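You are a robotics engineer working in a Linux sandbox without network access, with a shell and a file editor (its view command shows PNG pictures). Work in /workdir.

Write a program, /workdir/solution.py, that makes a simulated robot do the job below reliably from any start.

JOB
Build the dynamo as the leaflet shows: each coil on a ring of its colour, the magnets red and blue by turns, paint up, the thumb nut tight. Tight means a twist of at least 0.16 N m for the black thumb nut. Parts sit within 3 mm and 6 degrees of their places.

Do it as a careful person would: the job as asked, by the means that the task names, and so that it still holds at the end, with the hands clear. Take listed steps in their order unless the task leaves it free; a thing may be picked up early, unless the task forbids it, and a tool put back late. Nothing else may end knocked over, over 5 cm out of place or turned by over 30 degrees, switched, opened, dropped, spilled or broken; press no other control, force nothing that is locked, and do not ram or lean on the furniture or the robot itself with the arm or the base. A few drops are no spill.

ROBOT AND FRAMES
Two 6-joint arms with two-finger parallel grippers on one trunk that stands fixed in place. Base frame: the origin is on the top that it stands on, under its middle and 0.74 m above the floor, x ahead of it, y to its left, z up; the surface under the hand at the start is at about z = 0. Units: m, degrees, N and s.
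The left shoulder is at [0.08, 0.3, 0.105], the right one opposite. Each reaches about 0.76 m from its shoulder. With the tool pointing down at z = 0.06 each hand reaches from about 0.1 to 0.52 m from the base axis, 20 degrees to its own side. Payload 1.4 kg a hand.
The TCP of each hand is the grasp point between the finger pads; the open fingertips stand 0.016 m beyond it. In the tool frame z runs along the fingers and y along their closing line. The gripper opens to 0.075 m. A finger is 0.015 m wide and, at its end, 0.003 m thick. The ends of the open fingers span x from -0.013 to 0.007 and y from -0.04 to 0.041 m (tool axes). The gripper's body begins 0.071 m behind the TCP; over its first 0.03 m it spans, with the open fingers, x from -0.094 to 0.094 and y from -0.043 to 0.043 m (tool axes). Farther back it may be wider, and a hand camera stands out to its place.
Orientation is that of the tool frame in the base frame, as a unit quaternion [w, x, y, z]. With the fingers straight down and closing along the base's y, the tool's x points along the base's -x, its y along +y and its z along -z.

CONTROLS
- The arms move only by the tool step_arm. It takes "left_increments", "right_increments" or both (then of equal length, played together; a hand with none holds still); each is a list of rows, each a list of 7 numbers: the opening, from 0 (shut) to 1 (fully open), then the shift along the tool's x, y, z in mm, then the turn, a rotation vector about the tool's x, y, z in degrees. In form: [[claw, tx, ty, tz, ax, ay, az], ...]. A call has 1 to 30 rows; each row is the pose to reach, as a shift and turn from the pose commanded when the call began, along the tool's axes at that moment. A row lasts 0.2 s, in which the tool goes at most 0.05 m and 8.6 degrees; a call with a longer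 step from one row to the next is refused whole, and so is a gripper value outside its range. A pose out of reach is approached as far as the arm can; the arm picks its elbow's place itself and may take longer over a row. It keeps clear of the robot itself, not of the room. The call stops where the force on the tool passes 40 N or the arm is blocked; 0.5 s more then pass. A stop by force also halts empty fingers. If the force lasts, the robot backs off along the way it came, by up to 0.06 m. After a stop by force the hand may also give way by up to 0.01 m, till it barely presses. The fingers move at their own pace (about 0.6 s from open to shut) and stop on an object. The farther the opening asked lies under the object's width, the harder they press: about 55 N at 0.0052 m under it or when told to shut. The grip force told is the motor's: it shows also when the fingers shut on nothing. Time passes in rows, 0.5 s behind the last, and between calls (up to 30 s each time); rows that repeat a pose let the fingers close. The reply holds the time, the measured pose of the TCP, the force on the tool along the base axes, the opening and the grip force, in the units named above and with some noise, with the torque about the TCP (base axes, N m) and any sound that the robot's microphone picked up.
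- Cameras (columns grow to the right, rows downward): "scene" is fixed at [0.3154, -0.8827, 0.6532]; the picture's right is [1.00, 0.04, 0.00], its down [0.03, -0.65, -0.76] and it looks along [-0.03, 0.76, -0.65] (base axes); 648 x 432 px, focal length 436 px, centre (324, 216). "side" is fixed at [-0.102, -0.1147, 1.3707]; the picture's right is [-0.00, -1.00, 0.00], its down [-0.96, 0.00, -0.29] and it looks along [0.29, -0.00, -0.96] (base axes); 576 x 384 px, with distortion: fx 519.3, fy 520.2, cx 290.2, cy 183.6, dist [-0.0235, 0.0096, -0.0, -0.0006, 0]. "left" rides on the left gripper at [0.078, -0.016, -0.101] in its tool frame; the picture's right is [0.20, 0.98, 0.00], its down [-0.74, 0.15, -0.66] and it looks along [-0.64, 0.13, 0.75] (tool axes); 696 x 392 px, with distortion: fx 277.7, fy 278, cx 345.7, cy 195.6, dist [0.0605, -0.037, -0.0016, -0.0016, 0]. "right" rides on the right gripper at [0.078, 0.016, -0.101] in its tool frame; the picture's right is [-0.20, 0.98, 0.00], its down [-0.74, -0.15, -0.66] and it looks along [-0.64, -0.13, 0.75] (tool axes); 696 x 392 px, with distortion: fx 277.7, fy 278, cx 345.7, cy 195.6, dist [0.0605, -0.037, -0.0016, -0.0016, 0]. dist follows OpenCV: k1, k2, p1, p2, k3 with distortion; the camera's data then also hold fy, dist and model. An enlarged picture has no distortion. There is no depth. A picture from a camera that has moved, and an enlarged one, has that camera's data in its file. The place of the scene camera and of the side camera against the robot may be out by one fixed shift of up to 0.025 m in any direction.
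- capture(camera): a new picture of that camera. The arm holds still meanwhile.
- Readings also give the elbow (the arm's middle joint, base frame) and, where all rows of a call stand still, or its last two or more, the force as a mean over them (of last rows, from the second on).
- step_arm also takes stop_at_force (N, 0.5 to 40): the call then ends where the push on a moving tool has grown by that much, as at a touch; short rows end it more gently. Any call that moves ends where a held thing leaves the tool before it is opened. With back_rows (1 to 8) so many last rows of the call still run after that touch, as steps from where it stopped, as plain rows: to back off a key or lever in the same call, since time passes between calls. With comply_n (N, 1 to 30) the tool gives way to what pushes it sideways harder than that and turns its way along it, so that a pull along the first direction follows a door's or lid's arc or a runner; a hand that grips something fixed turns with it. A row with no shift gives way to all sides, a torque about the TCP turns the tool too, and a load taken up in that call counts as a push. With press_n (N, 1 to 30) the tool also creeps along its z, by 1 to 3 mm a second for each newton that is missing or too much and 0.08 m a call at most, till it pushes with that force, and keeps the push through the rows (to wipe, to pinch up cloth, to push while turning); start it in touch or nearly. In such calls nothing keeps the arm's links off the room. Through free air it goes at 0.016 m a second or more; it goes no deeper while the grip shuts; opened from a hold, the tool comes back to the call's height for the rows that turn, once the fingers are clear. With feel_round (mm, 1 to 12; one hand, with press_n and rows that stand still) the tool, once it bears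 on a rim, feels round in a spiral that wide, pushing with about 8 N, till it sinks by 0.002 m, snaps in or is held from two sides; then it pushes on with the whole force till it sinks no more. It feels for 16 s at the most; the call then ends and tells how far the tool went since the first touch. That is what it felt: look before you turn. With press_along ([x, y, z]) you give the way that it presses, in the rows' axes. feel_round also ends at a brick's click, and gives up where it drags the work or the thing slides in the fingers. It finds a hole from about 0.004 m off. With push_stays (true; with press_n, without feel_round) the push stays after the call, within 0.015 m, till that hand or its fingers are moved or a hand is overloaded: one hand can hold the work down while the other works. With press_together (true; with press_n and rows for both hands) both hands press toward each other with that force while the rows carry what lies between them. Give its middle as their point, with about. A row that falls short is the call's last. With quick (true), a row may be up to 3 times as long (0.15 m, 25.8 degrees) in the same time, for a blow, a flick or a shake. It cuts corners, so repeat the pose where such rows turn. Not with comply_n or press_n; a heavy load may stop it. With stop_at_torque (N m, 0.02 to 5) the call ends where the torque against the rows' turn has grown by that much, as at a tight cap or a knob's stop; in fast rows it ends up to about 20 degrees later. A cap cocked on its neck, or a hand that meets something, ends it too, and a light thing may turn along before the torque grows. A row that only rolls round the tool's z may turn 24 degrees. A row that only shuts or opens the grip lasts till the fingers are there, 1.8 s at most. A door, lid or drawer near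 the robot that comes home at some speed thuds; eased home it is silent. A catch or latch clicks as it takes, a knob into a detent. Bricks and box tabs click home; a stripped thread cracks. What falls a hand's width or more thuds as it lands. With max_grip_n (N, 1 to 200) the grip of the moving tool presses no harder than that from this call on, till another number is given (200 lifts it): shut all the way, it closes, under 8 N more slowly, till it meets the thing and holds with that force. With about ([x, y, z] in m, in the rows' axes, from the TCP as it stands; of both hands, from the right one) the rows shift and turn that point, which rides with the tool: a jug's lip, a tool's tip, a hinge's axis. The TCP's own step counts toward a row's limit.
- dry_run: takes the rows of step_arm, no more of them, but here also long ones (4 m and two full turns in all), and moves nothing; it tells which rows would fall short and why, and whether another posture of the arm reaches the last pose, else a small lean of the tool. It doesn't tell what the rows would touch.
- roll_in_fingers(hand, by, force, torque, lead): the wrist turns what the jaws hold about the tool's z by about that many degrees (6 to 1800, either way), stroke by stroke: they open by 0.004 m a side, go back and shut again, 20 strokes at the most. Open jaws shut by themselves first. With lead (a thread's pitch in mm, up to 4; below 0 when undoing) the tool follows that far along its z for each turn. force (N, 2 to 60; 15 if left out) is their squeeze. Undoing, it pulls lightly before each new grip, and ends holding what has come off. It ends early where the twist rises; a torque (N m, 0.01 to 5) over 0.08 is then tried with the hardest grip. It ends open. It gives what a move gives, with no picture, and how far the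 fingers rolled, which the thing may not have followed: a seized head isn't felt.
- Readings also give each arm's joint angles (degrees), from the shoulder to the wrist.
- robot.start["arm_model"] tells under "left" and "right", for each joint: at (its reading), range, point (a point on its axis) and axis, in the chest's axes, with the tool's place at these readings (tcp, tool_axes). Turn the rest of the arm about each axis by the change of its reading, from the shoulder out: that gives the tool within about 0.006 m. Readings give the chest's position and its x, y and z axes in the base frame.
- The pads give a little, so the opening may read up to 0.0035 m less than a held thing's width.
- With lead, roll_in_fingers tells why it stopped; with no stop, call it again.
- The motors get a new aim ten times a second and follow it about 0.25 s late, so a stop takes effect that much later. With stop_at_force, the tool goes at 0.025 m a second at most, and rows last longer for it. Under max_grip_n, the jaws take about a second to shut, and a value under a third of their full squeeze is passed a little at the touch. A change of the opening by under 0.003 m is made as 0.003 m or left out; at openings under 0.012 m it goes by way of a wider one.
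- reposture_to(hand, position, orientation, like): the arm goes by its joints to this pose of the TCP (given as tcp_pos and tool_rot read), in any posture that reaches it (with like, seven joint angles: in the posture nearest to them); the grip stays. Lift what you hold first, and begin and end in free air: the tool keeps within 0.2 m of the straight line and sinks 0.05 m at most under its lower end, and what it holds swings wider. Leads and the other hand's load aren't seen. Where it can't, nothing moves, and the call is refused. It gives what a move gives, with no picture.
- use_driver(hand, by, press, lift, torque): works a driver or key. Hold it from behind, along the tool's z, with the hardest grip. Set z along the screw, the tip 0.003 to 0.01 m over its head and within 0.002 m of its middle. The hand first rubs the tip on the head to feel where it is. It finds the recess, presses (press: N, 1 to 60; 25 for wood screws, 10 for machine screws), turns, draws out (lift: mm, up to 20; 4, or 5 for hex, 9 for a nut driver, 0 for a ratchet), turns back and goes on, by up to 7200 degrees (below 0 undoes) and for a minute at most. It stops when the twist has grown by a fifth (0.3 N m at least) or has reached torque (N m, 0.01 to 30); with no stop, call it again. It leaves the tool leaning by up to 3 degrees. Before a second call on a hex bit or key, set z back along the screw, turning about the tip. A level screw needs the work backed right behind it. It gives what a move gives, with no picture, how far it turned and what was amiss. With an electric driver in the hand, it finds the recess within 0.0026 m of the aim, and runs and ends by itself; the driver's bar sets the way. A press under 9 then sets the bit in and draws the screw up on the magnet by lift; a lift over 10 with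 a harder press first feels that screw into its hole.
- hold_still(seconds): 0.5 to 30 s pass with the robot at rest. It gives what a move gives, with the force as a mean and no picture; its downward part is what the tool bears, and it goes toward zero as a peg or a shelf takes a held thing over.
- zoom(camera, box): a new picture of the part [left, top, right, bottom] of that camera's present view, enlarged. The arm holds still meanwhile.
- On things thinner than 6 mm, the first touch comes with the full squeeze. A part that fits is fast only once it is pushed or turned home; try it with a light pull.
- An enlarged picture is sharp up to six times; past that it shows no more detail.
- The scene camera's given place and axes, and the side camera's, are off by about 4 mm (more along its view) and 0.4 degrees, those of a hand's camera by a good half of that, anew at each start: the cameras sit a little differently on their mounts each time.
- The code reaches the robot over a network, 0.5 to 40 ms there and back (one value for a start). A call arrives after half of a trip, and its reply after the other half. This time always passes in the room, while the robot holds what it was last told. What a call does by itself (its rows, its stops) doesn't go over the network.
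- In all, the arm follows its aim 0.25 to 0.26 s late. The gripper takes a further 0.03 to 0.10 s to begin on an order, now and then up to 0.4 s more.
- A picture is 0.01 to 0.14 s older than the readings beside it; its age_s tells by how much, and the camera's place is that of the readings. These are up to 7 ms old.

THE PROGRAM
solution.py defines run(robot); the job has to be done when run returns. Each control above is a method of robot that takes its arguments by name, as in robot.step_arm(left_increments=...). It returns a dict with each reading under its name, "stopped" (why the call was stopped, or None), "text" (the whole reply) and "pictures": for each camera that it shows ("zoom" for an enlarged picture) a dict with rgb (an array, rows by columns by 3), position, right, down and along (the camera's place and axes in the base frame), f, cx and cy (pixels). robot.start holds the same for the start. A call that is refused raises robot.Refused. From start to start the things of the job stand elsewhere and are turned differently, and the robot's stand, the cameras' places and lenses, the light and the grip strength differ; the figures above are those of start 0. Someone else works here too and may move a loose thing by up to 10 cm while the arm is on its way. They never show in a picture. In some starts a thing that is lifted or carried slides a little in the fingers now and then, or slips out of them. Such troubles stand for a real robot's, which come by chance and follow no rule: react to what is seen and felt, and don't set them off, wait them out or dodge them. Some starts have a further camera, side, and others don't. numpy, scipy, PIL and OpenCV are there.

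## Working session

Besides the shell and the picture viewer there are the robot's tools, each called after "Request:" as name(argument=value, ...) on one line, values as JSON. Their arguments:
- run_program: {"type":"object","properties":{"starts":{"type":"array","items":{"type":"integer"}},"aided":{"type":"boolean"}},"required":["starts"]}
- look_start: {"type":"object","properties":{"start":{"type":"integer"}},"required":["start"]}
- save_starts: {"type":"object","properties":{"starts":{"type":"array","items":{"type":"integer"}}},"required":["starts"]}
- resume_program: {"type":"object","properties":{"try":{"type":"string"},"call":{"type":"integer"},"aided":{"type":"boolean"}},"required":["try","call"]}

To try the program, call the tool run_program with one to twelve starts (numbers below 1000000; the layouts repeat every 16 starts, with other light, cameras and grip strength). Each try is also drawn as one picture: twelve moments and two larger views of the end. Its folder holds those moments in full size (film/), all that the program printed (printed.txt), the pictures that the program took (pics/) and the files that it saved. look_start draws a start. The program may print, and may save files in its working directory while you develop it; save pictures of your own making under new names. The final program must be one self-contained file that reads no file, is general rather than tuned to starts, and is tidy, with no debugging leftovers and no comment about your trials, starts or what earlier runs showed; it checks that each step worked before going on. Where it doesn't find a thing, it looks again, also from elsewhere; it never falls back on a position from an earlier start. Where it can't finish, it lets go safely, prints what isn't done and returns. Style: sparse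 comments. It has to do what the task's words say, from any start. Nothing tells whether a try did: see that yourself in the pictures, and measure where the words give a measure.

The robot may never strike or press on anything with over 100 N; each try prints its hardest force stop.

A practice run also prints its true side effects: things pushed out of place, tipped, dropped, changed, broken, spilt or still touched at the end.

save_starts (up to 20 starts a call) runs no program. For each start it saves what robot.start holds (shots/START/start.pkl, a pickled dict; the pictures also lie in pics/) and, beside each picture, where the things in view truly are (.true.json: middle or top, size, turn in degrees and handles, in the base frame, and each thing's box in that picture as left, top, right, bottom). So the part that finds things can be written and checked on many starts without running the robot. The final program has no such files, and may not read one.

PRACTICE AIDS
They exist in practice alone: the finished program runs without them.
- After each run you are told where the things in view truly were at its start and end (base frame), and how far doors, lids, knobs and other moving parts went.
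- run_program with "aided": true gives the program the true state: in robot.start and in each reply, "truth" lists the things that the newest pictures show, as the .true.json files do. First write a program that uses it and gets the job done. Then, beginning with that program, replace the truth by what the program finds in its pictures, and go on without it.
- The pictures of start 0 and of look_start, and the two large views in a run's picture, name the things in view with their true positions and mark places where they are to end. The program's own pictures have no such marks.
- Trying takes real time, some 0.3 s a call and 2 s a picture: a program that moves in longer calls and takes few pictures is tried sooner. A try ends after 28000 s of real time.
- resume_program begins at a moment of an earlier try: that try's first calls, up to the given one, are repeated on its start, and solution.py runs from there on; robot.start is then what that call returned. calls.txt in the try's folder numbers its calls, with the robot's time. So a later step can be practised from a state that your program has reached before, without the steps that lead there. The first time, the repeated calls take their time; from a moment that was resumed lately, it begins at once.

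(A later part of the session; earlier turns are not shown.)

```bash
cd /workdir && wc -l *.py && cat p1_geo.py && cat p2_vis.py
```

```text
  1218 V.py
     5 build.py
    21 cal1.py
    28 cal2.py
    14 cal3.py
    37 cal4.py
     7 cal5.py
    29 col.py
    65 dev.py
    39 exp_head.py
    34 fake.py
    43 fing.py
    10 lay.py
    15 lm.py
    28 m1.py
    23 m2.py
    24 m3.py
    21 m4.py
    10 m5.py
     8 m6.py
    65 meas0.py
    14 mont.py
    77 p1_geo.py
   290 p2_vis.py
   247 p3_arm.py
   236 p4_bench.py
   362 p5_job.py
    34 rec.py
    14 replay.py
  1285 solution.py
    29 t_survey.py
     6 t_tip.py
     7 truth.py
    12 vz.py
    15 x_survey.py
  4372 total
"""Builds the pedal desk dynamo. Lengths are in mm; a pose is a 4 x 4 matrix."""
from collections import namedtuple
from functools import lru_cache
from itertools import combinations

import cv2
import numpy as np
from scipy.ndimage import gaussian_filter1d, minimum_filter1d
from scipy.spatial.transform import Rotation

UP = np.array([0.0, 0.0, 1.0])


class Trouble(Exception):
    """A step did not work and may be tried again."""


class GiveUp(Exception):
    """The job cannot be finished."""


def frame(place=(0, 0, 0), axes=None):
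    pose = np.eye(4)
    pose[:3, 3] = place
    if axes is not None:
        pose[:3, :3] = axes
    return pose


def turn(vector):
    return cv2.Rodrigues(np.asarray(vector, float))[0]


def turn_of(axes):
    return Rotation.from_matrix(axes[:3, :3]).as_rotvec()


def about_z(degrees):
    return turn([0, 0, np.radians(degrees)])


def between(a, b):
    """The shortest turn that takes the direction a to b."""
    axis = np.cross(a, b)
    size = np.linalg.norm(axis)
    return turn(axis * np.arctan2(size, a @ b) / max(size, 1e-12))


def angle(a, b):
    return np.degrees(np.arctan2(np.linalg.norm(np.cross(a, b)), a @ b))


def inverse(pose):
    return frame(-pose[:3, :3].T @ pose[:3, 3], pose[:3, :3].T)


def apply(pose, points):
    return np.asarray(points, float) @ pose[:3, :3].T + pose[:3, 3]


def wrap(degrees, period=360):
    return (degrees + period / 2) % period - period / 2


def bearing_of(vector):
    return np.degrees(np.arctan2(vector[1], vector[0]))


def polar(radius, degrees, z=0.0):
    a = np.radians(degrees)
    return np.stack(np.broadcast_arrays(radius * np.cos(a), radius * np.sin(a), z), -1)


def apart(a, b):
    return float(np.hypot(a[0] - b[0], a[1] - b[1]))


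# A rim is a level circle on a part (origin: the middle of its foot). The part's own colour is
# found `inset` mm from it. `arc` is the stretch in view: its middle, counted from the side
# that faces the camera, and its half width. Only plain rims serve for the first, wide search.
Rim = namedtuple('Rim', 'radius z inset arc plain rough x y', defaults=(True, 0.0, 0.0, 0.0))
Solid = namedtuple('Solid', 'x y radius foot top')
Probe = namedtuple('Probe', 'tone radius z arc x y', defaults=(0.0, 0.0))
Shape = namedtuple('Shape', 'radius height rims probes solids', defaults=((),))
ALL, NEAR, FAR = (0, 180), (0, 62), (180, 85)

PLATE_TOP, PEG_TOP, SHAFT_TOP = 12.0, 32.0, 73.3
PEGS = polar(54.0, np.arange(6) * 60.0)
POCKETS = polar(55.0, np.arange(4) * 90.0)


def coil_shape(colour):
    rims = [Rim(18, 18, -5, FAR), Rim(7.5, 18, 5, ALL), Rim(18, 18, -5, NEAR, False),
            Rim(18, 16, None, NEAR, False), Rim(18, 0, None, NEAR, False)]
    return Shape(18, 18, rims, [[Probe(colour, 10, 18, ALL), Probe(colour, 16, 18, ALL)],
                                [Probe('-' + colour, 21, 18, FAR)]])


def magnet_shape(colour):
    rims = [Rim(12.5, 15, -4, FAR), Rim(12.5, 5.7, -2.5, NEAR), Rim(12.5, 15, -4, NEAR, False),
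            Rim(12.33, 0, None, NEAR, False)]
    return Shape(12.5, 16, rims, [[Probe(colour, 4, 16, ALL), Probe(colour, 10.5, 16, ALL)],
                                  [Probe('-' + colour, 15, 16, FAR), Probe('-' + colour, 12.5, 2, NEAR)]])


def stator_shape():
    rims = [Rim(83.27, PLATE_TOP, -3, ALL, False)]
    for x, y, _ in PEGS:
        rims += [Rim(22.6, PLATE_TOP, -2.5, ALL, x=x, y=y), Rim(14.15, PLATE_TOP, 2.5, ALL, False, x=x, y=y)]
    probes = [[Probe('paint', 20.3, PLATE_TOP, ALL, x, y) for x, y, _ in PEGS],
              [Probe('dark', 25, PLATE_TOP, ALL, x, y) for x, y, _ in PEGS] + [Probe('dark', 80, PLATE_TOP, ALL)]]
    solids = [Solid(0, 0, 5, 0, SHAFT_TOP)] + [Solid(x, y, 6.75, 0, PEG_TOP) for x, y, _ in PEGS]
    return Shape(85, PLATE_TOP, rims, probes, solids)


def rotor_shape():
    rims = [Rim(75, 4, -2, FAR), Rim(75, 0, -3, NEAR), Rim(21, 26, -2.5, (0, 100)), Rim(15.6, 26, 2.5, ALL),
            Rim(21, 26, -2.5, FAR, False)]
    for x, y, _ in POCKETS:
        rims += [Rim(16.25, 10, -1.3, (0, 100), x=x, y=y), Rim(13.1, 10, 1.3, ALL, x=x, y=y)]
    probes = [[Probe('orange', 72, 4, ALL), Probe('orange', 30, 4, ALL)],
              [Probe('-orange', 79, 4, FAR), Probe('-orange', 79, 0, NEAR)]]
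    solids = [Solid(0, 0, 21, 0, 26)] + [Solid(x, y, 16.25, 0, 10) for x, y, _ in POCKETS]
    return Shape(75, 4, rims, probes, solids)


SHAPES = {
    'stator': stator_shape(),
    'rotor': rotor_shape(),
    'yellow': coil_shape('yellow'), 'green': coil_shape('green'), 'white': coil_shape('white'),
    'red': magnet_shape('red'), 'blue': magnet_shape('blue'),
    'sleeve': Shape(9, 24, [Rim(9, 24, -1.5, ALL), Rim(6.05, 24, 1.5, NEAR), Rim(5.5, 23.3, -2, FAR),
                            Rim(9, 0, -2, NEAR)],
                    [[Probe('brass', 9, 4, (0, 45)), Probe('brass', 9, 12, (0, 45)), Probe('brass', 9, 20, (0, 45))],
                     [Probe('dim', 3, 24, ALL)], [Probe('-dark', 7.5, 24, ALL)],
                     [Probe('-brass', 12, 24, FAR), Probe('-brass', 12, 0, NEAR)]]),
    'bearing': Shape(15, 9, [Rim(12.55, 9, -2.1, ALL), Rim(8.3, 9, 2.1, ALL), Rim(5.55, 8.5, None, NEAR, False)],
                     [[Probe('dark', 10.4, 9, ALL)], [Probe('-dark', 7, 9, ALL), Probe('-dark', 13.8, 9, ALL)]]),
    'nut': Shape(16, 15, [Rim(15.5, 15, -4, FAR, rough=0.5), Rim(5.4, 15, 4, ALL),
                          Rim(15.5, 4, -2, NEAR, rough=0.5)],
                 [[Probe('dark', 7.5, 15, ALL), Probe('dark', 13.5, 15, ALL)],
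                  [Probe('-dark', 19, 15, FAR), Probe('-dark', 22, 2, NEAR)]]),
}

TONES = {
    'wood': lambda a, b, v: (abs(a) < 0.14) & (abs(b) < 0.24) & (v > -0.85),
    'yellow': lambda a, b, v: (abs(a) < 0.22) & (b > 0.45) & (v > 0.0),
    'green': lambda a, b, v: (a < -0.6) & (b > -0.2) & (v > -0.8),
    'white': lambda a, b, v: (a < -0.1) & (a > -0.45) & (b < -0.2) & (b > -0.65) & (v > 0.08),
    'paper': lambda a, b, v: (a < -0.08) & (a > -0.45) & (b < -0.2) & (b > -0.65) & (v > -0.5),
    'red': lambda a, b, v: (a > 0.45) & (b < 0.05) & (v > -0.9),
    'blue': lambda a, b, v: (a < -0.3) & (b < -0.65),
    'orange': lambda a, b, v: (a > 0.38) & (b > 0.1),
    'brass': lambda a, b, v: (a > -0.08) & (a < 0.5) & (b > 0.3) & (v < 0.2),
    'dark': lambda a, b, v: (v < -0.75) & (abs(a) < 0.6),
    'dim': lambda a, b, v: v < -0.5,
}


def log_tones(rgb):
    level = np.log(rgb + 8.0)
    return np.stack([level[..., 0] - level[..., 1], level[..., 1] - level[..., 2], level.max(-1)], -1)


class View:
    """A picture with its camera. `blind` marks what the robot's own hand hides."""

    def __init__(self, picture, wood=None):
        self.rgb = np.asarray(picture['rgb'], np.float32)
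        self.size = np.array(self.rgb.shape[1::-1])
        u, _, vt = np.linalg.svd(np.array([picture['right'], picture['down'], picture['along']], float).T)
        self.pose = frame(np.array(picture['position']) * 1000, u @ vt)
        self.reading, self.width = None, 0.0
        self.focal = np.array([picture['f'], picture.get('fy') or picture['f']], float)
        self.centre = np.array([picture['cx'], picture['cy']], float) - 0.5
        self.lens = picture.get('dist')
        self.blind = np.zeros(self.rgb.shape[:2], np.uint8)
        self.tones = log_tones(cv2.GaussianBlur(self.rgb, (0, 0), 0.6))
        self.masks = {}
        self.wood = self.wood_tone() if wood is None else wood

    def wood_tone(self):
        tones = self.tones[::4, ::4].reshape(-1, 3)
        a, b, v = tones.T
        likely = (a > 0.08) & (a < 0.36) & (b > 0.2) & (b < 0.62) & (v > 4.1)
        return np.median(tones[likely], 0) if likely.sum() > 300 else np.array([0.21, 0.38, 4.9])

    @property
    def eye(self):
        return self.pose[:3, 3]

    def mask(self, tone):
        if tone not in self.masks:
            if tone[0] == '-':
                self.masks[tone] = ~self.mask(tone[1:])
            elif tone == 'paint':
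                self.masks[tone] = self.mask('yellow') | self.mask('green') | self.mask('white')
            else:
                self.masks[tone] = TONES[tone](*np.moveaxis(self.tones - self.wood, -1, 0))
        return self.masks[tone]

    def bend(self, flat):
        if self.lens is None:
            return flat
        k1, k2, p1, p2, k3 = self.lens
        x, y = np.clip(flat[..., 0], -2, 2), np.clip(flat[..., 1], -2, 2)
        r2 = np.minimum(x * x + y * y, 2.3)
        gain = r2 * (k1 + r2 * (k2 + r2 * k3))
        return flat + np.stack([x * gain + 2 * p1 * x * y + p2 * (r2 + 2 * x * x),
                                y * gain + 2 * p2 * x * y + p1 * (r2 + 2 * y * y)], -1)

    def project(self, points):
        seen = (points - self.eye) @ self.pose[:3, :3]
        return self.bend(seen[..., :2] / np.maximum(seen[..., 2:], 1.0)) * self.focal + self.centre

    def on_level(self, pixels, z):
        bent = (np.asarray(pixels, float) - self.centre) / self.focal
        flat = bent
        for _ in range(4):
            flat = flat + bent - self.bend(flat)
        rays = np.concatenate([flat, np.ones_like(flat[..., :1])], -1) @ self.pose[:3, :3].T
        return self.eye + rays * (z - self.eye[2]) / np.minimum(rays[..., 2:], -0.02)

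    def scale_at(self, point):
        return self.focal[0] / max((point - self.eye) @ self.pose[:3, 2], 1.0)

    def lookup(self, pixels):
        """Row and column of each pixel, and whether the picture shows it."""
        whole = np.rint(np.clip(pixels, -9, 9999)).astype(int)
        inside = ((whole >= 2) & (whole < self.size - 2)).all(-1)
        cols, rows = np.moveaxis(np.clip(whole, 0, self.size - 1), -1, 0)
        return rows, cols, inside & (self.blind[rows, cols] == 0)

    def colours(self, pixels):
        pixels = pixels.astype(np.float32)
        return cv2.remap(self.rgb, pixels[..., 0], pixels[..., 1], cv2.INTER_LINEAR, borderMode=cv2.BORDER_REPLICATE)

    def cover(self, points):
        hull = cv2.convexHull(np.clip(self.project(points), -5000, 5000).astype(np.int32))
        cv2.fillConvexPoly(self.blind, hull, 1)


def hidden(points, eye, solids, margin=0.6):
    """Which points lie behind one of the upright cylinders, seen from the eye."""
    rise = np.maximum(eye[2] - points[..., 2], 1.0)
    way = eye[:2] - points[..., :2]
    result = np.zeros(points.shape[:-1], bool)
    for x, y, radius, foot, top in solids:
        offset = np.array([x, y]) - points[..., :2]
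        first = np.maximum(foot - points[..., 2], 0) / rise
        last = (top - points[..., 2]) / rise
        share = np.clip((offset * way).sum(-1) / np.maximum((way * way).sum(-1), 1e-6), first, last)
        gap = np.linalg.norm(offset - share[..., None] * way, axis=-1)
        result |= (last > first + 1e-3) & (gap < radius + margin)
    return result


def arc_angles(item, eye, count):
    middle, half = item.arc
    return bearing_of(eye[:2] - (item.x, item.y)) + middle + half * (2 * np.arange(count) + 1 - count) / count


def likeness(view, groups, pose, shifts, solids=()):
    """How well the tones round each shifted place match the probes, from 0 to 1."""
    eye = apply(inverse(pose), view.eye)
    score = np.ones(len(shifts))
    for group in groups:
        hits, seen, total = np.zeros(len(shifts)), np.zeros(len(shifts)), 0
        for probe in group:
            count = int(np.clip(probe.radius * probe.arc[1] / 150, 5, 28))
            points = polar(probe.radius, arc_angles(probe, eye, count), probe.z) + (probe.x, probe.y, 0)
            points = points[~hidden(points, eye, solids, 0.0)]
            rows, cols, shown = view.lookup(view.project(apply(pose, points[None] + shifts[:, None])))
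            hits += (view.mask(probe.tone)[rows, cols] & shown).sum(1)
            seen += shown.sum(1)
            total += len(points)
        score *= hits / np.maximum(seen, max(0.35 * total, 1))
    return score


def best_shift(view, groups, pose, span, step, solids=()):
    """Slides the probes over the part's own level; gives the best pose and its score."""
    line = np.arange(-round(span / step), round(span / step) + 1) * step
    shifts = np.stack([*np.meshgrid(line, line), np.zeros((len(line),) * 2)], -1).reshape(-1, 3)
    score = likeness(view, groups, pose, shifts, solids)
    best = shifts[np.argmax(score)]
    plateau = (score >= score.max() - 0.03) & (np.linalg.norm(shifts - best, axis=1) < 4 * step)
    return pose @ frame(shifts[plateau].mean(0)), float(score.max())


def find_edges(view, rim, pose, reach, solids):
    """Searches across a rim for its edge; gives the points, where they show, and the normals."""
    eye = apply(inverse(pose), view.eye)
    middle = np.array([rim.x, rim.y, 0.0])
    scale = view.scale_at(apply(pose, middle))
    angles = arc_angles(rim, eye, int(np.clip(rim.radius * scale * rim.arc[1] / 110, 12, 96)))
    points = polar(rim.radius, angles, rim.z) + middle
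    pixels = view.project(apply(pose, points))
    tangent = view.project(apply(pose, polar(rim.radius, angles + 0.1, rim.z) + middle)) - pixels
    tangent /= np.maximum(np.linalg.norm(tangent, axis=1, keepdims=True), 1e-9)
    normal = np.stack([-tangent[:, 1], tangent[:, 0]], -1) * np.sign(rim.inset or 1)
    span = max((reach + rim.rough) * scale, 1.5)
    shown = ~hidden(points, eye, solids)
    for side in (-1, 0, 1):
        shown &= view.lookup(pixels + side * min(span, 4) * normal)[2]
    if shown.sum() < 3:
        return np.zeros((0, 3)), np.zeros((0, 2)), np.zeros((0, 2)), np.zeros(0, bool)
    points, pixels, tangent, normal, angles = (v[shown] for v in (points, pixels, tangent, normal, angles))
    step = max(0.5, span / 16)
    steps = np.arange(-int(span / step) - 7, int(span / step) + 8) * step
    line = pixels[:, None] + steps[None, :, None] * normal[:, None]
    profile = sum(view.colours(line + side * tangent[:, None]) for side in (-1, 0, 1)) / 3
    slope = np.linalg.norm(profile[:, 8:-4] - profile[:, 4:-8], axis=2)
    weight = np.exp(-0.7 * (steps[6:-6] / span) ** 2) * view.lookup(line[:, 6:-6])[2]
    if rim.inset:
        face = view.colours(view.project(apply(pose, polar(rim.radius + rim.inset, angles, rim.z) + middle))[None])
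        off = log_tones(profile[:, :-12] + 20) - log_tones(np.median(face[0], 0) + 20)
        weight = weight / (1 + ((off / (0.35, 0.35, 0.4)) ** 2).sum(-1))
    peak = (slope[:, 1:-1] >= slope[:, :-2]) & (slope[:, 1:-1] >= slope[:, 2:])
    worth = (slope * weight)[:, 1:-1] * peak
    row, at = np.arange(len(points)), worth.argmax(1) + 1
    before, top, after = (slope[row, at + k] for k in (-1, 0, 1))
    fine = np.clip(0.5 * (after - before) / np.maximum(2 * top - before - after, 1e-6), -1, 1)
    return points, pixels + (steps[at + 6] + fine * step)[:, None] * normal, normal, worth.max(1) > 2.5


Fit = namedtuple('Fit', 'pose quality count')


def fit(views, shape, pose, reaches, slack=(8.0, 5.0), solids=()):
    """Fits the shape's rims to the edges in the views. `slack`: the trust in the pose, mm and degrees."""
    solids = list(shape.solids) + list(solids)
    stiffness = np.repeat([1 / slack[0], 1 / np.radians(slack[1])], 3)
    first, pose, quality, count = pose, pose.copy(), 0.0, 0
    for reach in reaches:
        found = []
        for view in views:
            rims = [rim for rim in shape.rims if rim.plain or reach < 0.7]
            edges = [find_edges(view, rim, pose, reach, solids) for rim in rims]
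            points, pixels, normal, clear = (np.concatenate(column) for column in zip(*edges))
            sizes = [len(edge[0]) for edge in edges]
            rough = np.repeat([rim.rough for rim in rims], sizes)
            plain = np.repeat([rim.plain for rim in rims], sizes)
            found.append((view, points, pixels, normal, clear, rough, plain))
        for _ in range(4):
            normal_matrix = np.diag(stiffness ** 2)
            drift = np.append(pose[:3, 3] - first[:3, 3], turn_of(pose[:3, :3] @ first[:3, :3].T))
            pull = -stiffness ** 2 * drift
            count = good = 0
            for view, points, pixels, normal, clear, rough, plain in found:
                world = apply(pose, points)
                shown = view.project(world)
                scale = view.scale_at(pose[:3, 3])
                miss = ((pixels - shown) * normal).sum(1)
                along = np.stack([((view.project(world + axis * 0.1) - shown) * normal).sum(1) * 10
                                  for axis in np.eye(3)], -1)
                rows = np.hstack([along, np.cross(world - pose[:3, 3], along)])
                spread = np.maximum(reach * scale / 4, 0.45) + 1.5 * rough * scale
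                weight = clear / (spread ** 2 + miss ** 2) * spread ** 2 / (spread ** 2 + 0.3 * miss ** 2)
                normal_matrix += rows.T @ (rows * weight[:, None])
                pull += rows.T @ (miss * weight)
                count += plain.sum()
                good += (plain & clear & (abs(miss) < 0.6 + (0.08 + 1.4 * rough) * scale)).sum()
            change = np.linalg.solve(normal_matrix, pull)
            pose = frame(pose[:3, 3] + change[:3], turn(change[3:]) @ pose[:3, :3])
            quality = good / max(count, 1)
    return Fit(pose, float(quality), int(count))
```

```bash
cd /workdir && cat p3_arm.py
```

```text
FLIP = np.diag([-1.0, 1.0, -1.0])
TIP, FULL_WIDTH = 16.0, 75.0
UPPER_ARM, FOREARM = 264.0, 252.2
Posture = namedtuple('Posture', 'points axes spare')


def pointing_down(yaw, lean=0.0):
    """Tool axes with the fingers down. The camera looks toward `yaw`; `lean` tips the fingers that way."""
    return about_z(yaw) @ turn([0, -np.radians(lean), 0]) @ FLIP


def finger_section(z):
    """The back edge and the thickness of a finger at this place along the tool."""
    return np.interp(z, (-56, 10, TIP), (-94, -10, -6)), np.interp(z, (-56, -8, TIP), (27, 7.2, 3))


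def hand_hulls(width, behind=-94.0):
    """Convex pieces of the hand as its camera sees it, in the tool frame, cut off at x = `behind`."""
    hulls = []
    for side in (-1, 1):
        for levels in ((TIP, 10, -8), (-8, -62)):
            hulls.append([(x, side * (width / 2 + y), z) for z in levels
                          for x in (7, max(finger_section(z)[0], behind)) for y in (0, finger_section(z)[1])])
    half = max(width / 2 + 30, 50)
    hulls.append([(x, y, z) for x in (12, -94) for y in (-half, half) for z in (-60, -100)])
    return [np.array(hull, float) for hull in hulls]


@lru_cache(None)
def hand_points(width):
    """Points all over the fingers, the gripper's body, its camera and the wrist, in the tool frame."""
    points = []
    for z in np.linspace(TIP, -56, 13):
        back, thick = finger_section(z)
        for x in np.linspace(7, back, 2 + int((7 - back) / 12)):
            points += [(x, side * (width / 2 + thick), z) for side in (-1, 1)]
        points += [(x, side * width / 2, z) for x in (7, back) for side in (-1, 1)]
    half = max(width / 2 + 27, 45)
    points += [(x, y, -62) for x in np.linspace(-94, 12, 8) for y in np.linspace(-half, half, 9)]
    points += [(x, y, -75) for x in np.linspace(25, 100, 6) for y in np.linspace(-42, 42, 6)]
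    rings = [polar(45, np.arange(0, 360, 30), z) - (43, 0, 0) for z in (-130, -200, -270)]
    return np.vstack([points] + rings)


class Arm:
    """One arm. `tool` is where the hand truly is: the reading, corrected by the joints' offsets."""

    def __init__(self, robot, name):
        self.robot, self.name = robot, name
        start = robot.start
        self.base = (np.array(start['chest position']) + start['arm_model'][name]['point'][0] * np.array([1, 1, 0]))
        self.base *= 1000
        self.offsets = np.zeros(6)
        self.note(start)
        self.opening = FULL_WIDTH
        self.wide = View(start['pictures'][name])
        self.mount = inverse(self.reading) @ self.wide.pose
        self.wood = None
        self.load = None
        self.home = self.pose_at((-12 if name == 'right' else 0, 235, 150, 0, 0, 0))
        self.parked = False

    def note(self, reply):
        w, x, y, z = reply[self.name + '_tool_rot']
        self.reading = frame(np.array(reply[self.name + '_tcp_pos']) * 1000,
                             Rotation.from_quat([x, y, z, w]).as_matrix())
        self.width = reply[self.name + '_grip_width'] * 1000
        self.force = np.array(reply[self.name + '_ft_force'])
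        self.stopped = reply['stopped']
        return reply

    def posture(self, pose):
        """The joints' axes at a pose of the tool, and the degrees left to the nearest joint limit."""
        cross = apply(pose, (-43.5, 0, -166.6))
        heading = bearing_of(cross - self.base)
        out, side, along = polar(1, heading), polar(1, heading + 90), pose[:3, 2]
        link = along - (along @ side) * side
        link /= np.linalg.norm(link)
        shoulder, wrist = self.base + 20 * out, cross - 74 * link
        span = np.linalg.norm(wrist - shoulder)

        def pitch(vector):
            return np.degrees(np.arctan2(vector @ out, vector[2]))

        spread = (UPPER_ARM ** 2 + span ** 2 - FOREARM ** 2) / (2 * UPPER_ARM * span)
        upper = pitch(wrist - shoulder) - np.degrees(np.arccos(np.clip(spread, -1, 1)))
        elbow = shoulder + turn(side * np.radians(upper)) @ UP * UPPER_ARM
        fore = pitch(wrist - elbow) + 13.8
        rock = np.cross(side, link)
        spare = min(88 - abs(wrap(pitch(link) - fore)), 175 - fore + upper, fore - upper - 35,
                    118 - angle(rock, pose[:3, 0]))
        return Posture(np.array([self.base, shoulder, elbow, wrist, cross, cross]),
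                       np.array([UP, side, side, side, rock, along]), spare)

    def bent(self, pose, offsets):
        points, axes, _ = self.posture(pose)
        for point, axis, offset in zip(points[::-1], axes[::-1], offsets[::-1]):
            twist = turn(axis * offset)
            pose = frame(point - twist @ point, twist) @ pose
        return pose

    @property
    def tool(self):
        return self.bent(self.reading, self.offsets)

    pose = tool

    def spare(self, pose):
        return self.posture(self.bent(pose, -self.offsets)).spare

    def within_reach(self, pose):
        """The pose, leaned outward as far as the wrist needs."""
        side = polar(1, bearing_of(pose[:3, 3] - self.base) + 90)
        for lean in range(0, 40, 2):
            leaned = frame(pose[:3, 3], turn(-side * np.radians(lean)) @ pose[:3, :3])
            if self.spare(leaned) > 2:
                return leaned
        return pose

    def stance(self, pose):
        """A pose as bearing, radius and height about the base, then roll and tilt."""
        axes = pose[:3, :3] @ FLIP
        tilt = between(UP, axes[:, 2])
        yaw = bearing_of((tilt.T @ axes)[:, 0])
        heading = bearing_of(pose[:3, 3] - self.base)
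        return np.array([heading, apart(pose[:3, 3], self.base), pose[2, 3], wrap(yaw - heading),
                         *(about_z(-heading) @ turn_of(tilt))[:2]])

    def pose_at(self, stance):
        heading, radius, z, roll, *tilt = stance
        place = polar(radius, heading, z) + self.base * (1, 1, 0)
        return frame(place, about_z(heading) @ turn([*tilt, 0]) @ pointing_down(roll))

    def rows(self, poses):
        back = inverse(self.reading)
        steps = [back @ self.bent(pose, -self.offsets) for pose in poses]
        return [[self.opening / FULL_WIDTH, *step[:3, 3].tolist(), *np.degrees(turn_of(step)).tolist()]
                for step in steps]

    def send(self, rows, **options):
        return self.note(self.robot.step_arm(**{self.name + '_increments': rows}, **options))

    def stay(self, count=1, **options):
        return self.send([[self.opening / FULL_WIDTH, 0, 0, 0, 0, 0, 0]] * count, **options)

    def follow(self, corners, pace=40.0, **options):
        """Goes smoothly along a chain of poses, at most `pace` mm a row."""
        corners = [self.tool] + list(corners)
        steps = [inverse(a) @ b for a, b in zip(corners, corners[1:])]
        lengths = [max(np.linalg.norm(step[:3, 3]) / pace, np.degrees(np.linalg.norm(turn_of(step))) / 7.5, 1e-6)
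                   for step in steps]
        marks = np.append(0, np.cumsum(lengths))
        count = int(np.ceil(marks[-1] + min(marks[-1], 2)))
        speeds = np.minimum(np.minimum(np.arange(count) + 1, count - np.arange(count)), 3.0)
        while marks[-1] * speeds.max() / speeds.sum() > 1:
            speeds = np.insert(speeds, len(speeds) // 2, speeds.max())
        poses = []
        for mark in np.cumsum(speeds) / speeds.sum() * marks[-1]:
            k = min(np.searchsorted(marks, mark) - 1, len(steps) - 1)
            share = (mark - marks[k]) / lengths[k]
            poses.append(corners[k] @ frame(steps[k][:3, 3] * share, turn(turn_of(steps[k]) * share)))
        for chunk in np.array_split(poses, 1 + (len(poses) - 1) // 23):
            self.send(self.rows(chunk), **options)
            if self.stopped:
                break

    def settle(self, goal, within=0.8, tries=2):
        for _ in range(tries):
            miss = inverse(self.tool) @ goal
            if self.stopped or np.linalg.norm([*miss[:3, 3], *turn_of(miss) * 100]) < within:
                break
            self.follow([goal], 15.0)

    def creep(self, goal):
        """A fine move that always ends the same way round the base, to take up the joint's play."""
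        back = polar(1, bearing_of(goal[:3, 3] - self.base) - 90)
        self.send(self.rows([frame(back * mm) @ goal for mm in (4, 4, 2, 0.8, 0)]))

    def grip(self, opening, force=None):
        self.opening = min(opening, FULL_WIDTH)
        self.stay(**({} if force is None else {'max_grip_n': force}))

    def aim(self, view):
        """Sets the view's camera from the present calibration; gives the change."""
        before, tool = view.pose, self.bent(view.reading, self.offsets)
        view.pose = tool @ self.mount
        return view.pose @ inverse(before)

    def look(self, points=None):
        """A picture of the hand camera: all of it, or enlarged round the points."""
        if points is None:
            view = View(self.robot.capture(camera=self.name)['pictures'][self.name], self.wood)
        else:
            self.wide.pose = self.tool @ self.mount
            size = self.wide.size
            pixels = np.clip(self.wide.project(np.asarray(points, float)), 0, size)
            low, high = pixels.min(0), pixels.max(0)
            half = size * np.clip(((high - low) / size).max(), 0.19, 1.0) / 2
            middle = np.clip((low + high) / 2, half, size - half)
            box = np.rint([*(middle - half), *(middle + half)]).astype(int).tolist()
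            view = View(self.robot.zoom(camera=self.name, box=box)['pictures']['zoom'], self.wood)
        view.reading, view.width = self.reading, self.width
        self.aim(view)
        self.mask_hand(view)
        return view

    def mask_hand(self, view, behind=-94.0):
        tool = view.pose @ inverse(self.mount)
        view.blind[:] = 0
        for hull in hand_hulls(view.width, behind):
            view.cover(apply(tool, hull))
        grow = 1 + 2 * int(np.ceil(0.6 * view.scale_at(tool[:3, 3])))
        view.blind = cv2.dilate(view.blind, np.ones((grow, grow), np.uint8))

    def find_fingertips(self):
        """Corrects the camera's place on the hand by the outline of the open fingers."""
        points, ways = [], []
        for side in (-1, 1):
            for z in np.linspace(13, -5, 10):
                points.append((7, side * (self.width / 2 + finger_section(z)[1]), z))
                ways.append((0, side, 0))
            points += [(7, side * (self.width / 2 + y), TIP) for y in (1.5, 2.0)] * 2
            ways += [(0, 0, 1)] * 4
        points, ways = np.array(points), np.array(ways)
        view = self.look(apply(self.tool, [(7, y, z) for y in (-52, 52) for z in (-12, 30)]))
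        view.pose = self.mount.copy()
        line = np.arange(-8.0, 8.1)
        shifts = np.stack(np.meshgrid(line, line, line[::2]), -1).reshape(-1, 3) @ view.pose[:3, :3].T
        inner, outer = (np.log(view.colours(view.project(points + side * ways - shifts[:, None])).sum(-1) + 20)
                        for side in (-1, 1))
        view.pose[:3, 3] += shifts[np.clip(outer - inner, -0.3, 0.3).sum(1).argmax()]
        steps = np.arange(-1.5, 1.5, 0.05)
        normals = np.cross(points - view.eye, np.where(ways[:, 2:] > 0, (0, 1, 0), ways * 0.175 - (0, 0, 1)))
        normals /= np.linalg.norm(normals, axis=1, keepdims=True)
        for _ in range(3):
            light = view.colours(view.project(points[:, None] + steps[None, :, None] * ways[:, None])).sum(-1)
            rise = np.gradient(gaussian_filter1d(light, 3), axis=1)
            misses, shift = -steps[rise.argmax(1)] * (ways * normals).sum(1), np.zeros(3)
            for _ in range(6):
                weight = (rise.max(1) > 2.5) / (1 + ((misses - normals @ shift) / 0.3) ** 2)
                shift = np.linalg.solve(normals.T @ (normals * weight[:, None]) + 0.002 * np.eye(3),
                                        normals.T @ (misses * weight))
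            view.pose[:3, 3] += shift
        if min(weight[:14].mean(), weight[14:].mean()) < 0.7 or weight[ways[:, 2] > 0].mean() < 0.3:
            return False
        self.mount = view.pose
        return True
```

```bash
cd /workdir && cat p4_bench.py
```

```text
STOCK = {'yellow': 2, 'green': 2, 'white': 2, 'sleeve': 1, 'bearing': 2, 'rotor': 1, 'red': 2, 'blue': 2, 'nut': 1}
COILS = ('yellow', 'green', 'white')
SEED_TONES = {'sleeve': 'brass', 'bearing': 'dark', 'nut': 'dark', 'rotor': 'orange'}
MAP_X, MAP_Y = np.arange(340.0, 800, 8), np.arange(-720.0, 720, 8)
LEAFLET_SLOPE = 1.4


class Part:
    """A thing on the table, or one that rides `on` a hand or on another part."""

    def __init__(self, kind, pose, doubt=0.0):
        self.kind, self.shape, self.doubt = kind, SHAPES[kind], doubt
        self.local, self.on = pose, None

    @property
    def pose(self):
        return self.local if self.on is None else self.on.pose @ self.local

    @property
    def place(self):
        return self.pose[:3, 3]

    def put(self, pose, on=None):
        self.local, self.on = pose if on is None else inverse(on.pose) @ pose, on

    def solids(self, seen_from=np.eye(4)):
        """The part as upright cylinders, in the frame `seen_from`."""
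        pose = inverse(seen_from) @ self.pose
        result = []
        for x, y, radius, foot, top in [(0, 0, self.shape.radius, 0, self.shape.height), *self.shape.solids]:
            x, y, z = apply(pose, (x, y, 0))
            result.append(Solid(x, y, radius, z + foot, z + top))
        return result

    def outline(self, margin=0.0):
        angles = np.arange(0, 360, 15)
        rings = [polar(self.shape.radius + margin, angles, z) for z in (0, self.shape.height)]
        return apply(self.pose, np.vstack(rings))


def level(pose, z=None):
    """The same place and heading, but upright."""
    place = pose[:3, 3] if z is None else (*pose[:2, 3], z)
    return frame(place, about_z(bearing_of(pose[:3, 0])))


def patches(view, tone, z, smallest, largest):
    """The middles of the patches of a tone whose radius on the level z lies between the limits."""
    mask = (view.mask(tone) & (view.blind == 0)).astype(np.uint8)
    middles = []
    for contour in cv2.findContours(mask, cv2.RETR_LIST, cv2.CHAIN_APPROX_NONE)[0]:
        if len(contour) > 12 and cv2.contourArea(contour, True) < 0:
            hull = view.on_level(cv2.convexHull(contour)[:, 0], z)
            (x, y), radius = cv2.minEnclosingCircle(hull[:, :2].astype(np.float32))
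            if smallest < radius < largest and apart((x, y), view.eye) < 2.0 * (view.eye[2] - z):
                middles.append(np.array([x, y, z]))
    return middles


def spot_stator(view):
    """Finds the stator from pairs of opposite rings, even with a camera that is degrees out."""
    shape = SHAPES['stator']
    rings = [ring for colour in COILS for ring in patches(view, colour, PLATE_TOP, 13, 30)]
    guesses = []
    for a, b in combinations(rings, 2):
        scale = apart(a, b) / 108
        if 0.8 < scale < 1.25:
            middle = view.eye + ((a + b) / 2 - view.eye) / scale - PLATE_TOP * UP
            guesses.append(best_shift(view, shape.probes, frame(middle, about_z(bearing_of(a - b))), 3, 1.5))
    guesses = sorted(guesses, key=lambda guess: -guess[1])[:3]
    fits = [fit([view], shape, pose, (6, 4, 2.5, 1.5, 0.6, 0.5), (10, 5)) for pose, score in guesses if score > 0.2]
    fits = [found for found in fits if found.quality > 0.75 and found.count > 80]
    return max(fits, key=lambda found: found.quality) if fits else None


def spot_rotor(view, near):
    """The rotor's pose from a rough middle: tries each heading of its pockets."""
    shape = SHAPES['rotor']
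    pose, score = best_shift(view, shape.probes, frame(near), 15, 1.5)
    pose = fit([view], shape._replace(rims=shape.rims[:2]), pose, (6, 4, 2), (8, 0.5)).pose
    headings = [pose @ frame(axes=about_z(yaw)) for yaw in range(0, 90, 6)]
    pose = max(headings, key=lambda pose: fit([view], shape, pose, (2.5, 1.2), (3, 2)).quality)
    return fit([view], shape, pose, (3, 2, 1.2, 0.6, 0.5), (4, 2)), score


def spot_parts(view, kind, z=0.0):
    """All upright parts of a kind that the view shows on the level z."""
    shape = SHAPES[kind]
    size = shape.radius
    top = shape.height
    found = []
    for middle in patches(view, SEED_TONES.get(kind, kind), z + top, 0.55 * size, 1.3 * size + 12):
        near = middle - top * UP
        if kind == 'rotor':
            fitted, score = spot_rotor(view, near)
        else:
            pose, score = best_shift(view, shape.probes, frame(near), 13.5, 1.5)
            if score < 0.3:
                continue
            fitted = fit([view], shape, pose, (2.5, 1.5, 0.6), (3, 0.5))
        if score > 0.3 and fitted.quality > 0.5 and fitted.count > 12:
            place = view.on_level(view.project(fitted.pose[:3, 3] + top * UP), z + top) - top * UP
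            doubt = 1 / (view.scale_at(place) * score * fitted.quality)
            found.append(Part(kind, frame(place, level(fitted.pose)[:3, :3]), doubt))
    return found


def on_wood(view, part):
    """Whether bare table shows round the part, as it does not round a printed one."""
    ring = polar(part.shape.radius + 9, np.arange(0, 360, 10)) + part.place
    rows, cols, shown = view.lookup(view.project(ring[~hidden(ring, view.eye, part.solids(), 2)]))
    return shown.sum() > 5 and view.mask('wood')[rows, cols][shown].mean() > 0.5


class Calibration:
    """A Kalman filter over the joint offsets of both arms and the stator's x, y and heading."""

    def __init__(self, arms):
        self.arms = arms
        self.stator = None
        self.spread = np.diag(np.append(np.radians([1.5, 1.5, 1.5, 3, 3, 3] * 2), [500, 500, 2]) ** 2)

    def stator_pose(self):
        return frame((*self.stator[:2], 0), about_z(np.degrees(self.stator[2])))

    def release_stator(self, mm, degrees):
        self.spread[12:, 12:] += np.diag([mm, mm, np.radians(degrees)]) ** 2

    def update(self, arm, view, pose, noise):
        """Takes in a sighting of the stator (six noises) or of a part's height (one); gives its new pose."""
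        own = slice(6 * self.arms.index(arm), 6 * self.arms.index(arm) + 6)
        self.spread[own, own] += np.eye(6) * np.radians(0.06) ** 2
        if self.stator is None:
            self.stator = np.array([*pose[:2, 3], np.radians(wrap(bearing_of(pose[:3, 0]), 60))])
        used = slice(0, 6) if len(noise) == 6 else slice(2, 3)
        before = state = np.concatenate([each.offsets for each in self.arms] + [self.stator])
        for _ in range(3):
            points, axes, _ = arm.posture(view.pose @ inverse(arm.mount))
            tilt = turn_of(between(UP, pose[:3, 2]))
            heading = wrap(bearing_of(pose[:3, 0]) - np.degrees(self.stator[2]), 60)
            miss = np.array([*(pose[:2, 3] - self.stator[:2]), pose[2, 3], *tilt[:2], np.radians(heading)])[used]
            slope = np.zeros((6, 15))
            slope[:, own] = np.hstack([np.cross(axes, pose[:3, 3] - points), axes]).T
            slope[[0, 1, 5], [12, 13, 14]] = -1
            slope = slope[used]
            gain = self.spread @ slope.T @ np.linalg.inv(slope @ self.spread @ slope.T + np.diag(noise) ** 2)
            state = before - gain @ (miss - slope @ (state - before))
            self.arms[0].offsets, self.arms[1].offsets, self.stator = state[:6], state[6:12], state[12:]
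            pose = arm.aim(view) @ pose
        self.spread -= gain @ slope @ self.spread
        return pose


class Bench:
    """What is known to stand on the table, and how much room it leaves."""

    def __init__(self, arms):
        self.arms = arms
        self.parts = []
        self.stator = None
        self.front = np.full(len(MAP_Y), 2000.0)

    def loose(self, *kinds):
        return [part for part in self.parts if part.on is None and part.kind in (kinds or STOCK)]

    def missing(self):
        return [kind for kind, count in STOCK.items() if sum(part.kind == kind for part in self.parts) < count]

    def take_in(self, views):
        """Adds the loose parts that the views show, and moves those that are seen elsewhere."""
        seen = []
        for view in views:
            seen += [part for kind in STOCK for part in spot_parts(view, kind)
                     if part.doubt < 2.6 and on_wood(view, part) and self.in_work_area(part.place)]
        kept = []
        for part in sorted(seen, key=lambda part: part.doubt):
            if all(apart(part.place, other.place) > part.shape.radius + other.shape.radius for other in kept):
                kept.append(part)
        for kind, count in STOCK.items():
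            fresh = [part for part in kept if part.kind == kind]
            stale = self.loose(kind)
            for old in list(stale):
                same = [part for part in fresh if apart(part.place, old.place) < old.shape.radius + 15]
                if same:
                    old.put(same[0].pose)
                    fresh.remove(same[0])
                    stale.remove(old)
            for old in stale:
                if any(self.bare(view, old.place) for view in views):
                    self.parts.remove(old)
            self.parts += fresh[:count - sum(part.kind == kind for part in self.parts)]

    def in_work_area(self, place):
        return (-30 < place[0] < np.interp(place[1], MAP_Y, self.front) + 5 and -680 < place[1] < 640
                and apart(place, self.stator.place) > 90)

    @staticmethod
    def bare(view, place):
        rows, cols, shown = view.lookup(view.project(polar(9, np.arange(0, 360, 30), 5) + place))
        return shown.all() and view.mask('wood')[rows, cols].all() and view.mask('-brass')[rows, cols].all()

    def map_leaflet(self, views):
        """Finds how far ahead the table is free of big things, for each y."""
        cells = np.stack([*np.meshgrid(MAP_X, MAP_Y), np.zeros((len(MAP_Y), len(MAP_X)))], -1)
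        free, paper = np.zeros((2, *cells.shape[:2]), np.uint8)
        for view in views:
            rows, cols, shown = view.lookup(view.project(cells))
            shown &= np.linalg.norm(cells - view.eye, axis=-1) < 2.2 * view.eye[2]
            free |= cv2.morphologyEx((shown & view.mask('wood')[rows, cols]).astype(np.uint8), cv2.MORPH_OPEN,
                                     np.ones((3, 3)))
            paper |= shown & view.mask('paper')[rows, cols]
        paper[np.linalg.norm(cells - self.stator.place, axis=-1) < 90] = 0
        paper = cv2.morphologyEx(paper & (1 - free), cv2.MORPH_CLOSE, np.ones((3, 3)))
        paper = cv2.morphologyEx(paper, cv2.MORPH_OPEN, np.ones((11, 2)))
        front = np.where(paper.any(1), MAP_X[paper.argmax(1)] - 4, 2000.0)
        self.front = minimum_filter1d(front, 7)

    def posts(self, arm, without=()):
        """Everything in the arm's way as upright cylinders: x, y, radius, foot, top."""
        posts = [(0, 0, 52, 0, 60), (0, 0, 32, 0, 900), (*arm.base[:2], 50, 0, 200)]
        for other in self.arms:
            if other is not arm:
                wrist = apply(other.home, (-43, 0, -100))
                posts += [(*(other.base + (wrist - other.base) * share)[:2], 55, 0, 500) for share in (0, 0.3, 0.6)]
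                posts += [(*apply(other.home, (x, 0, -80))[:2], 65, 0, 500) for x in (-50, 0, 50)]
        for part in self.parts + [self.stator] * (self.stator is not None):
            if part not in without and not isinstance(part.on, Arm):
                posts += part.solids()
        return np.array(posts, float)

    def headroom(self, points, margin, posts):
        """How far the points could sink before they come within `margin` of something below."""
        near = np.hypot(points[:, :1] - posts[:, 0], points[:, 1:2] - posts[:, 1]) < posts[:, 2] + margin
        behind = points[:, 0] + margin + 6 - np.interp(points[:, 1], MAP_Y, self.front)
        ground = np.maximum((near * posts[:, 4]).max(1), np.clip(behind * LEAFLET_SLOPE, 0, 290))
        return (points[:, 2] - ground).min()
```

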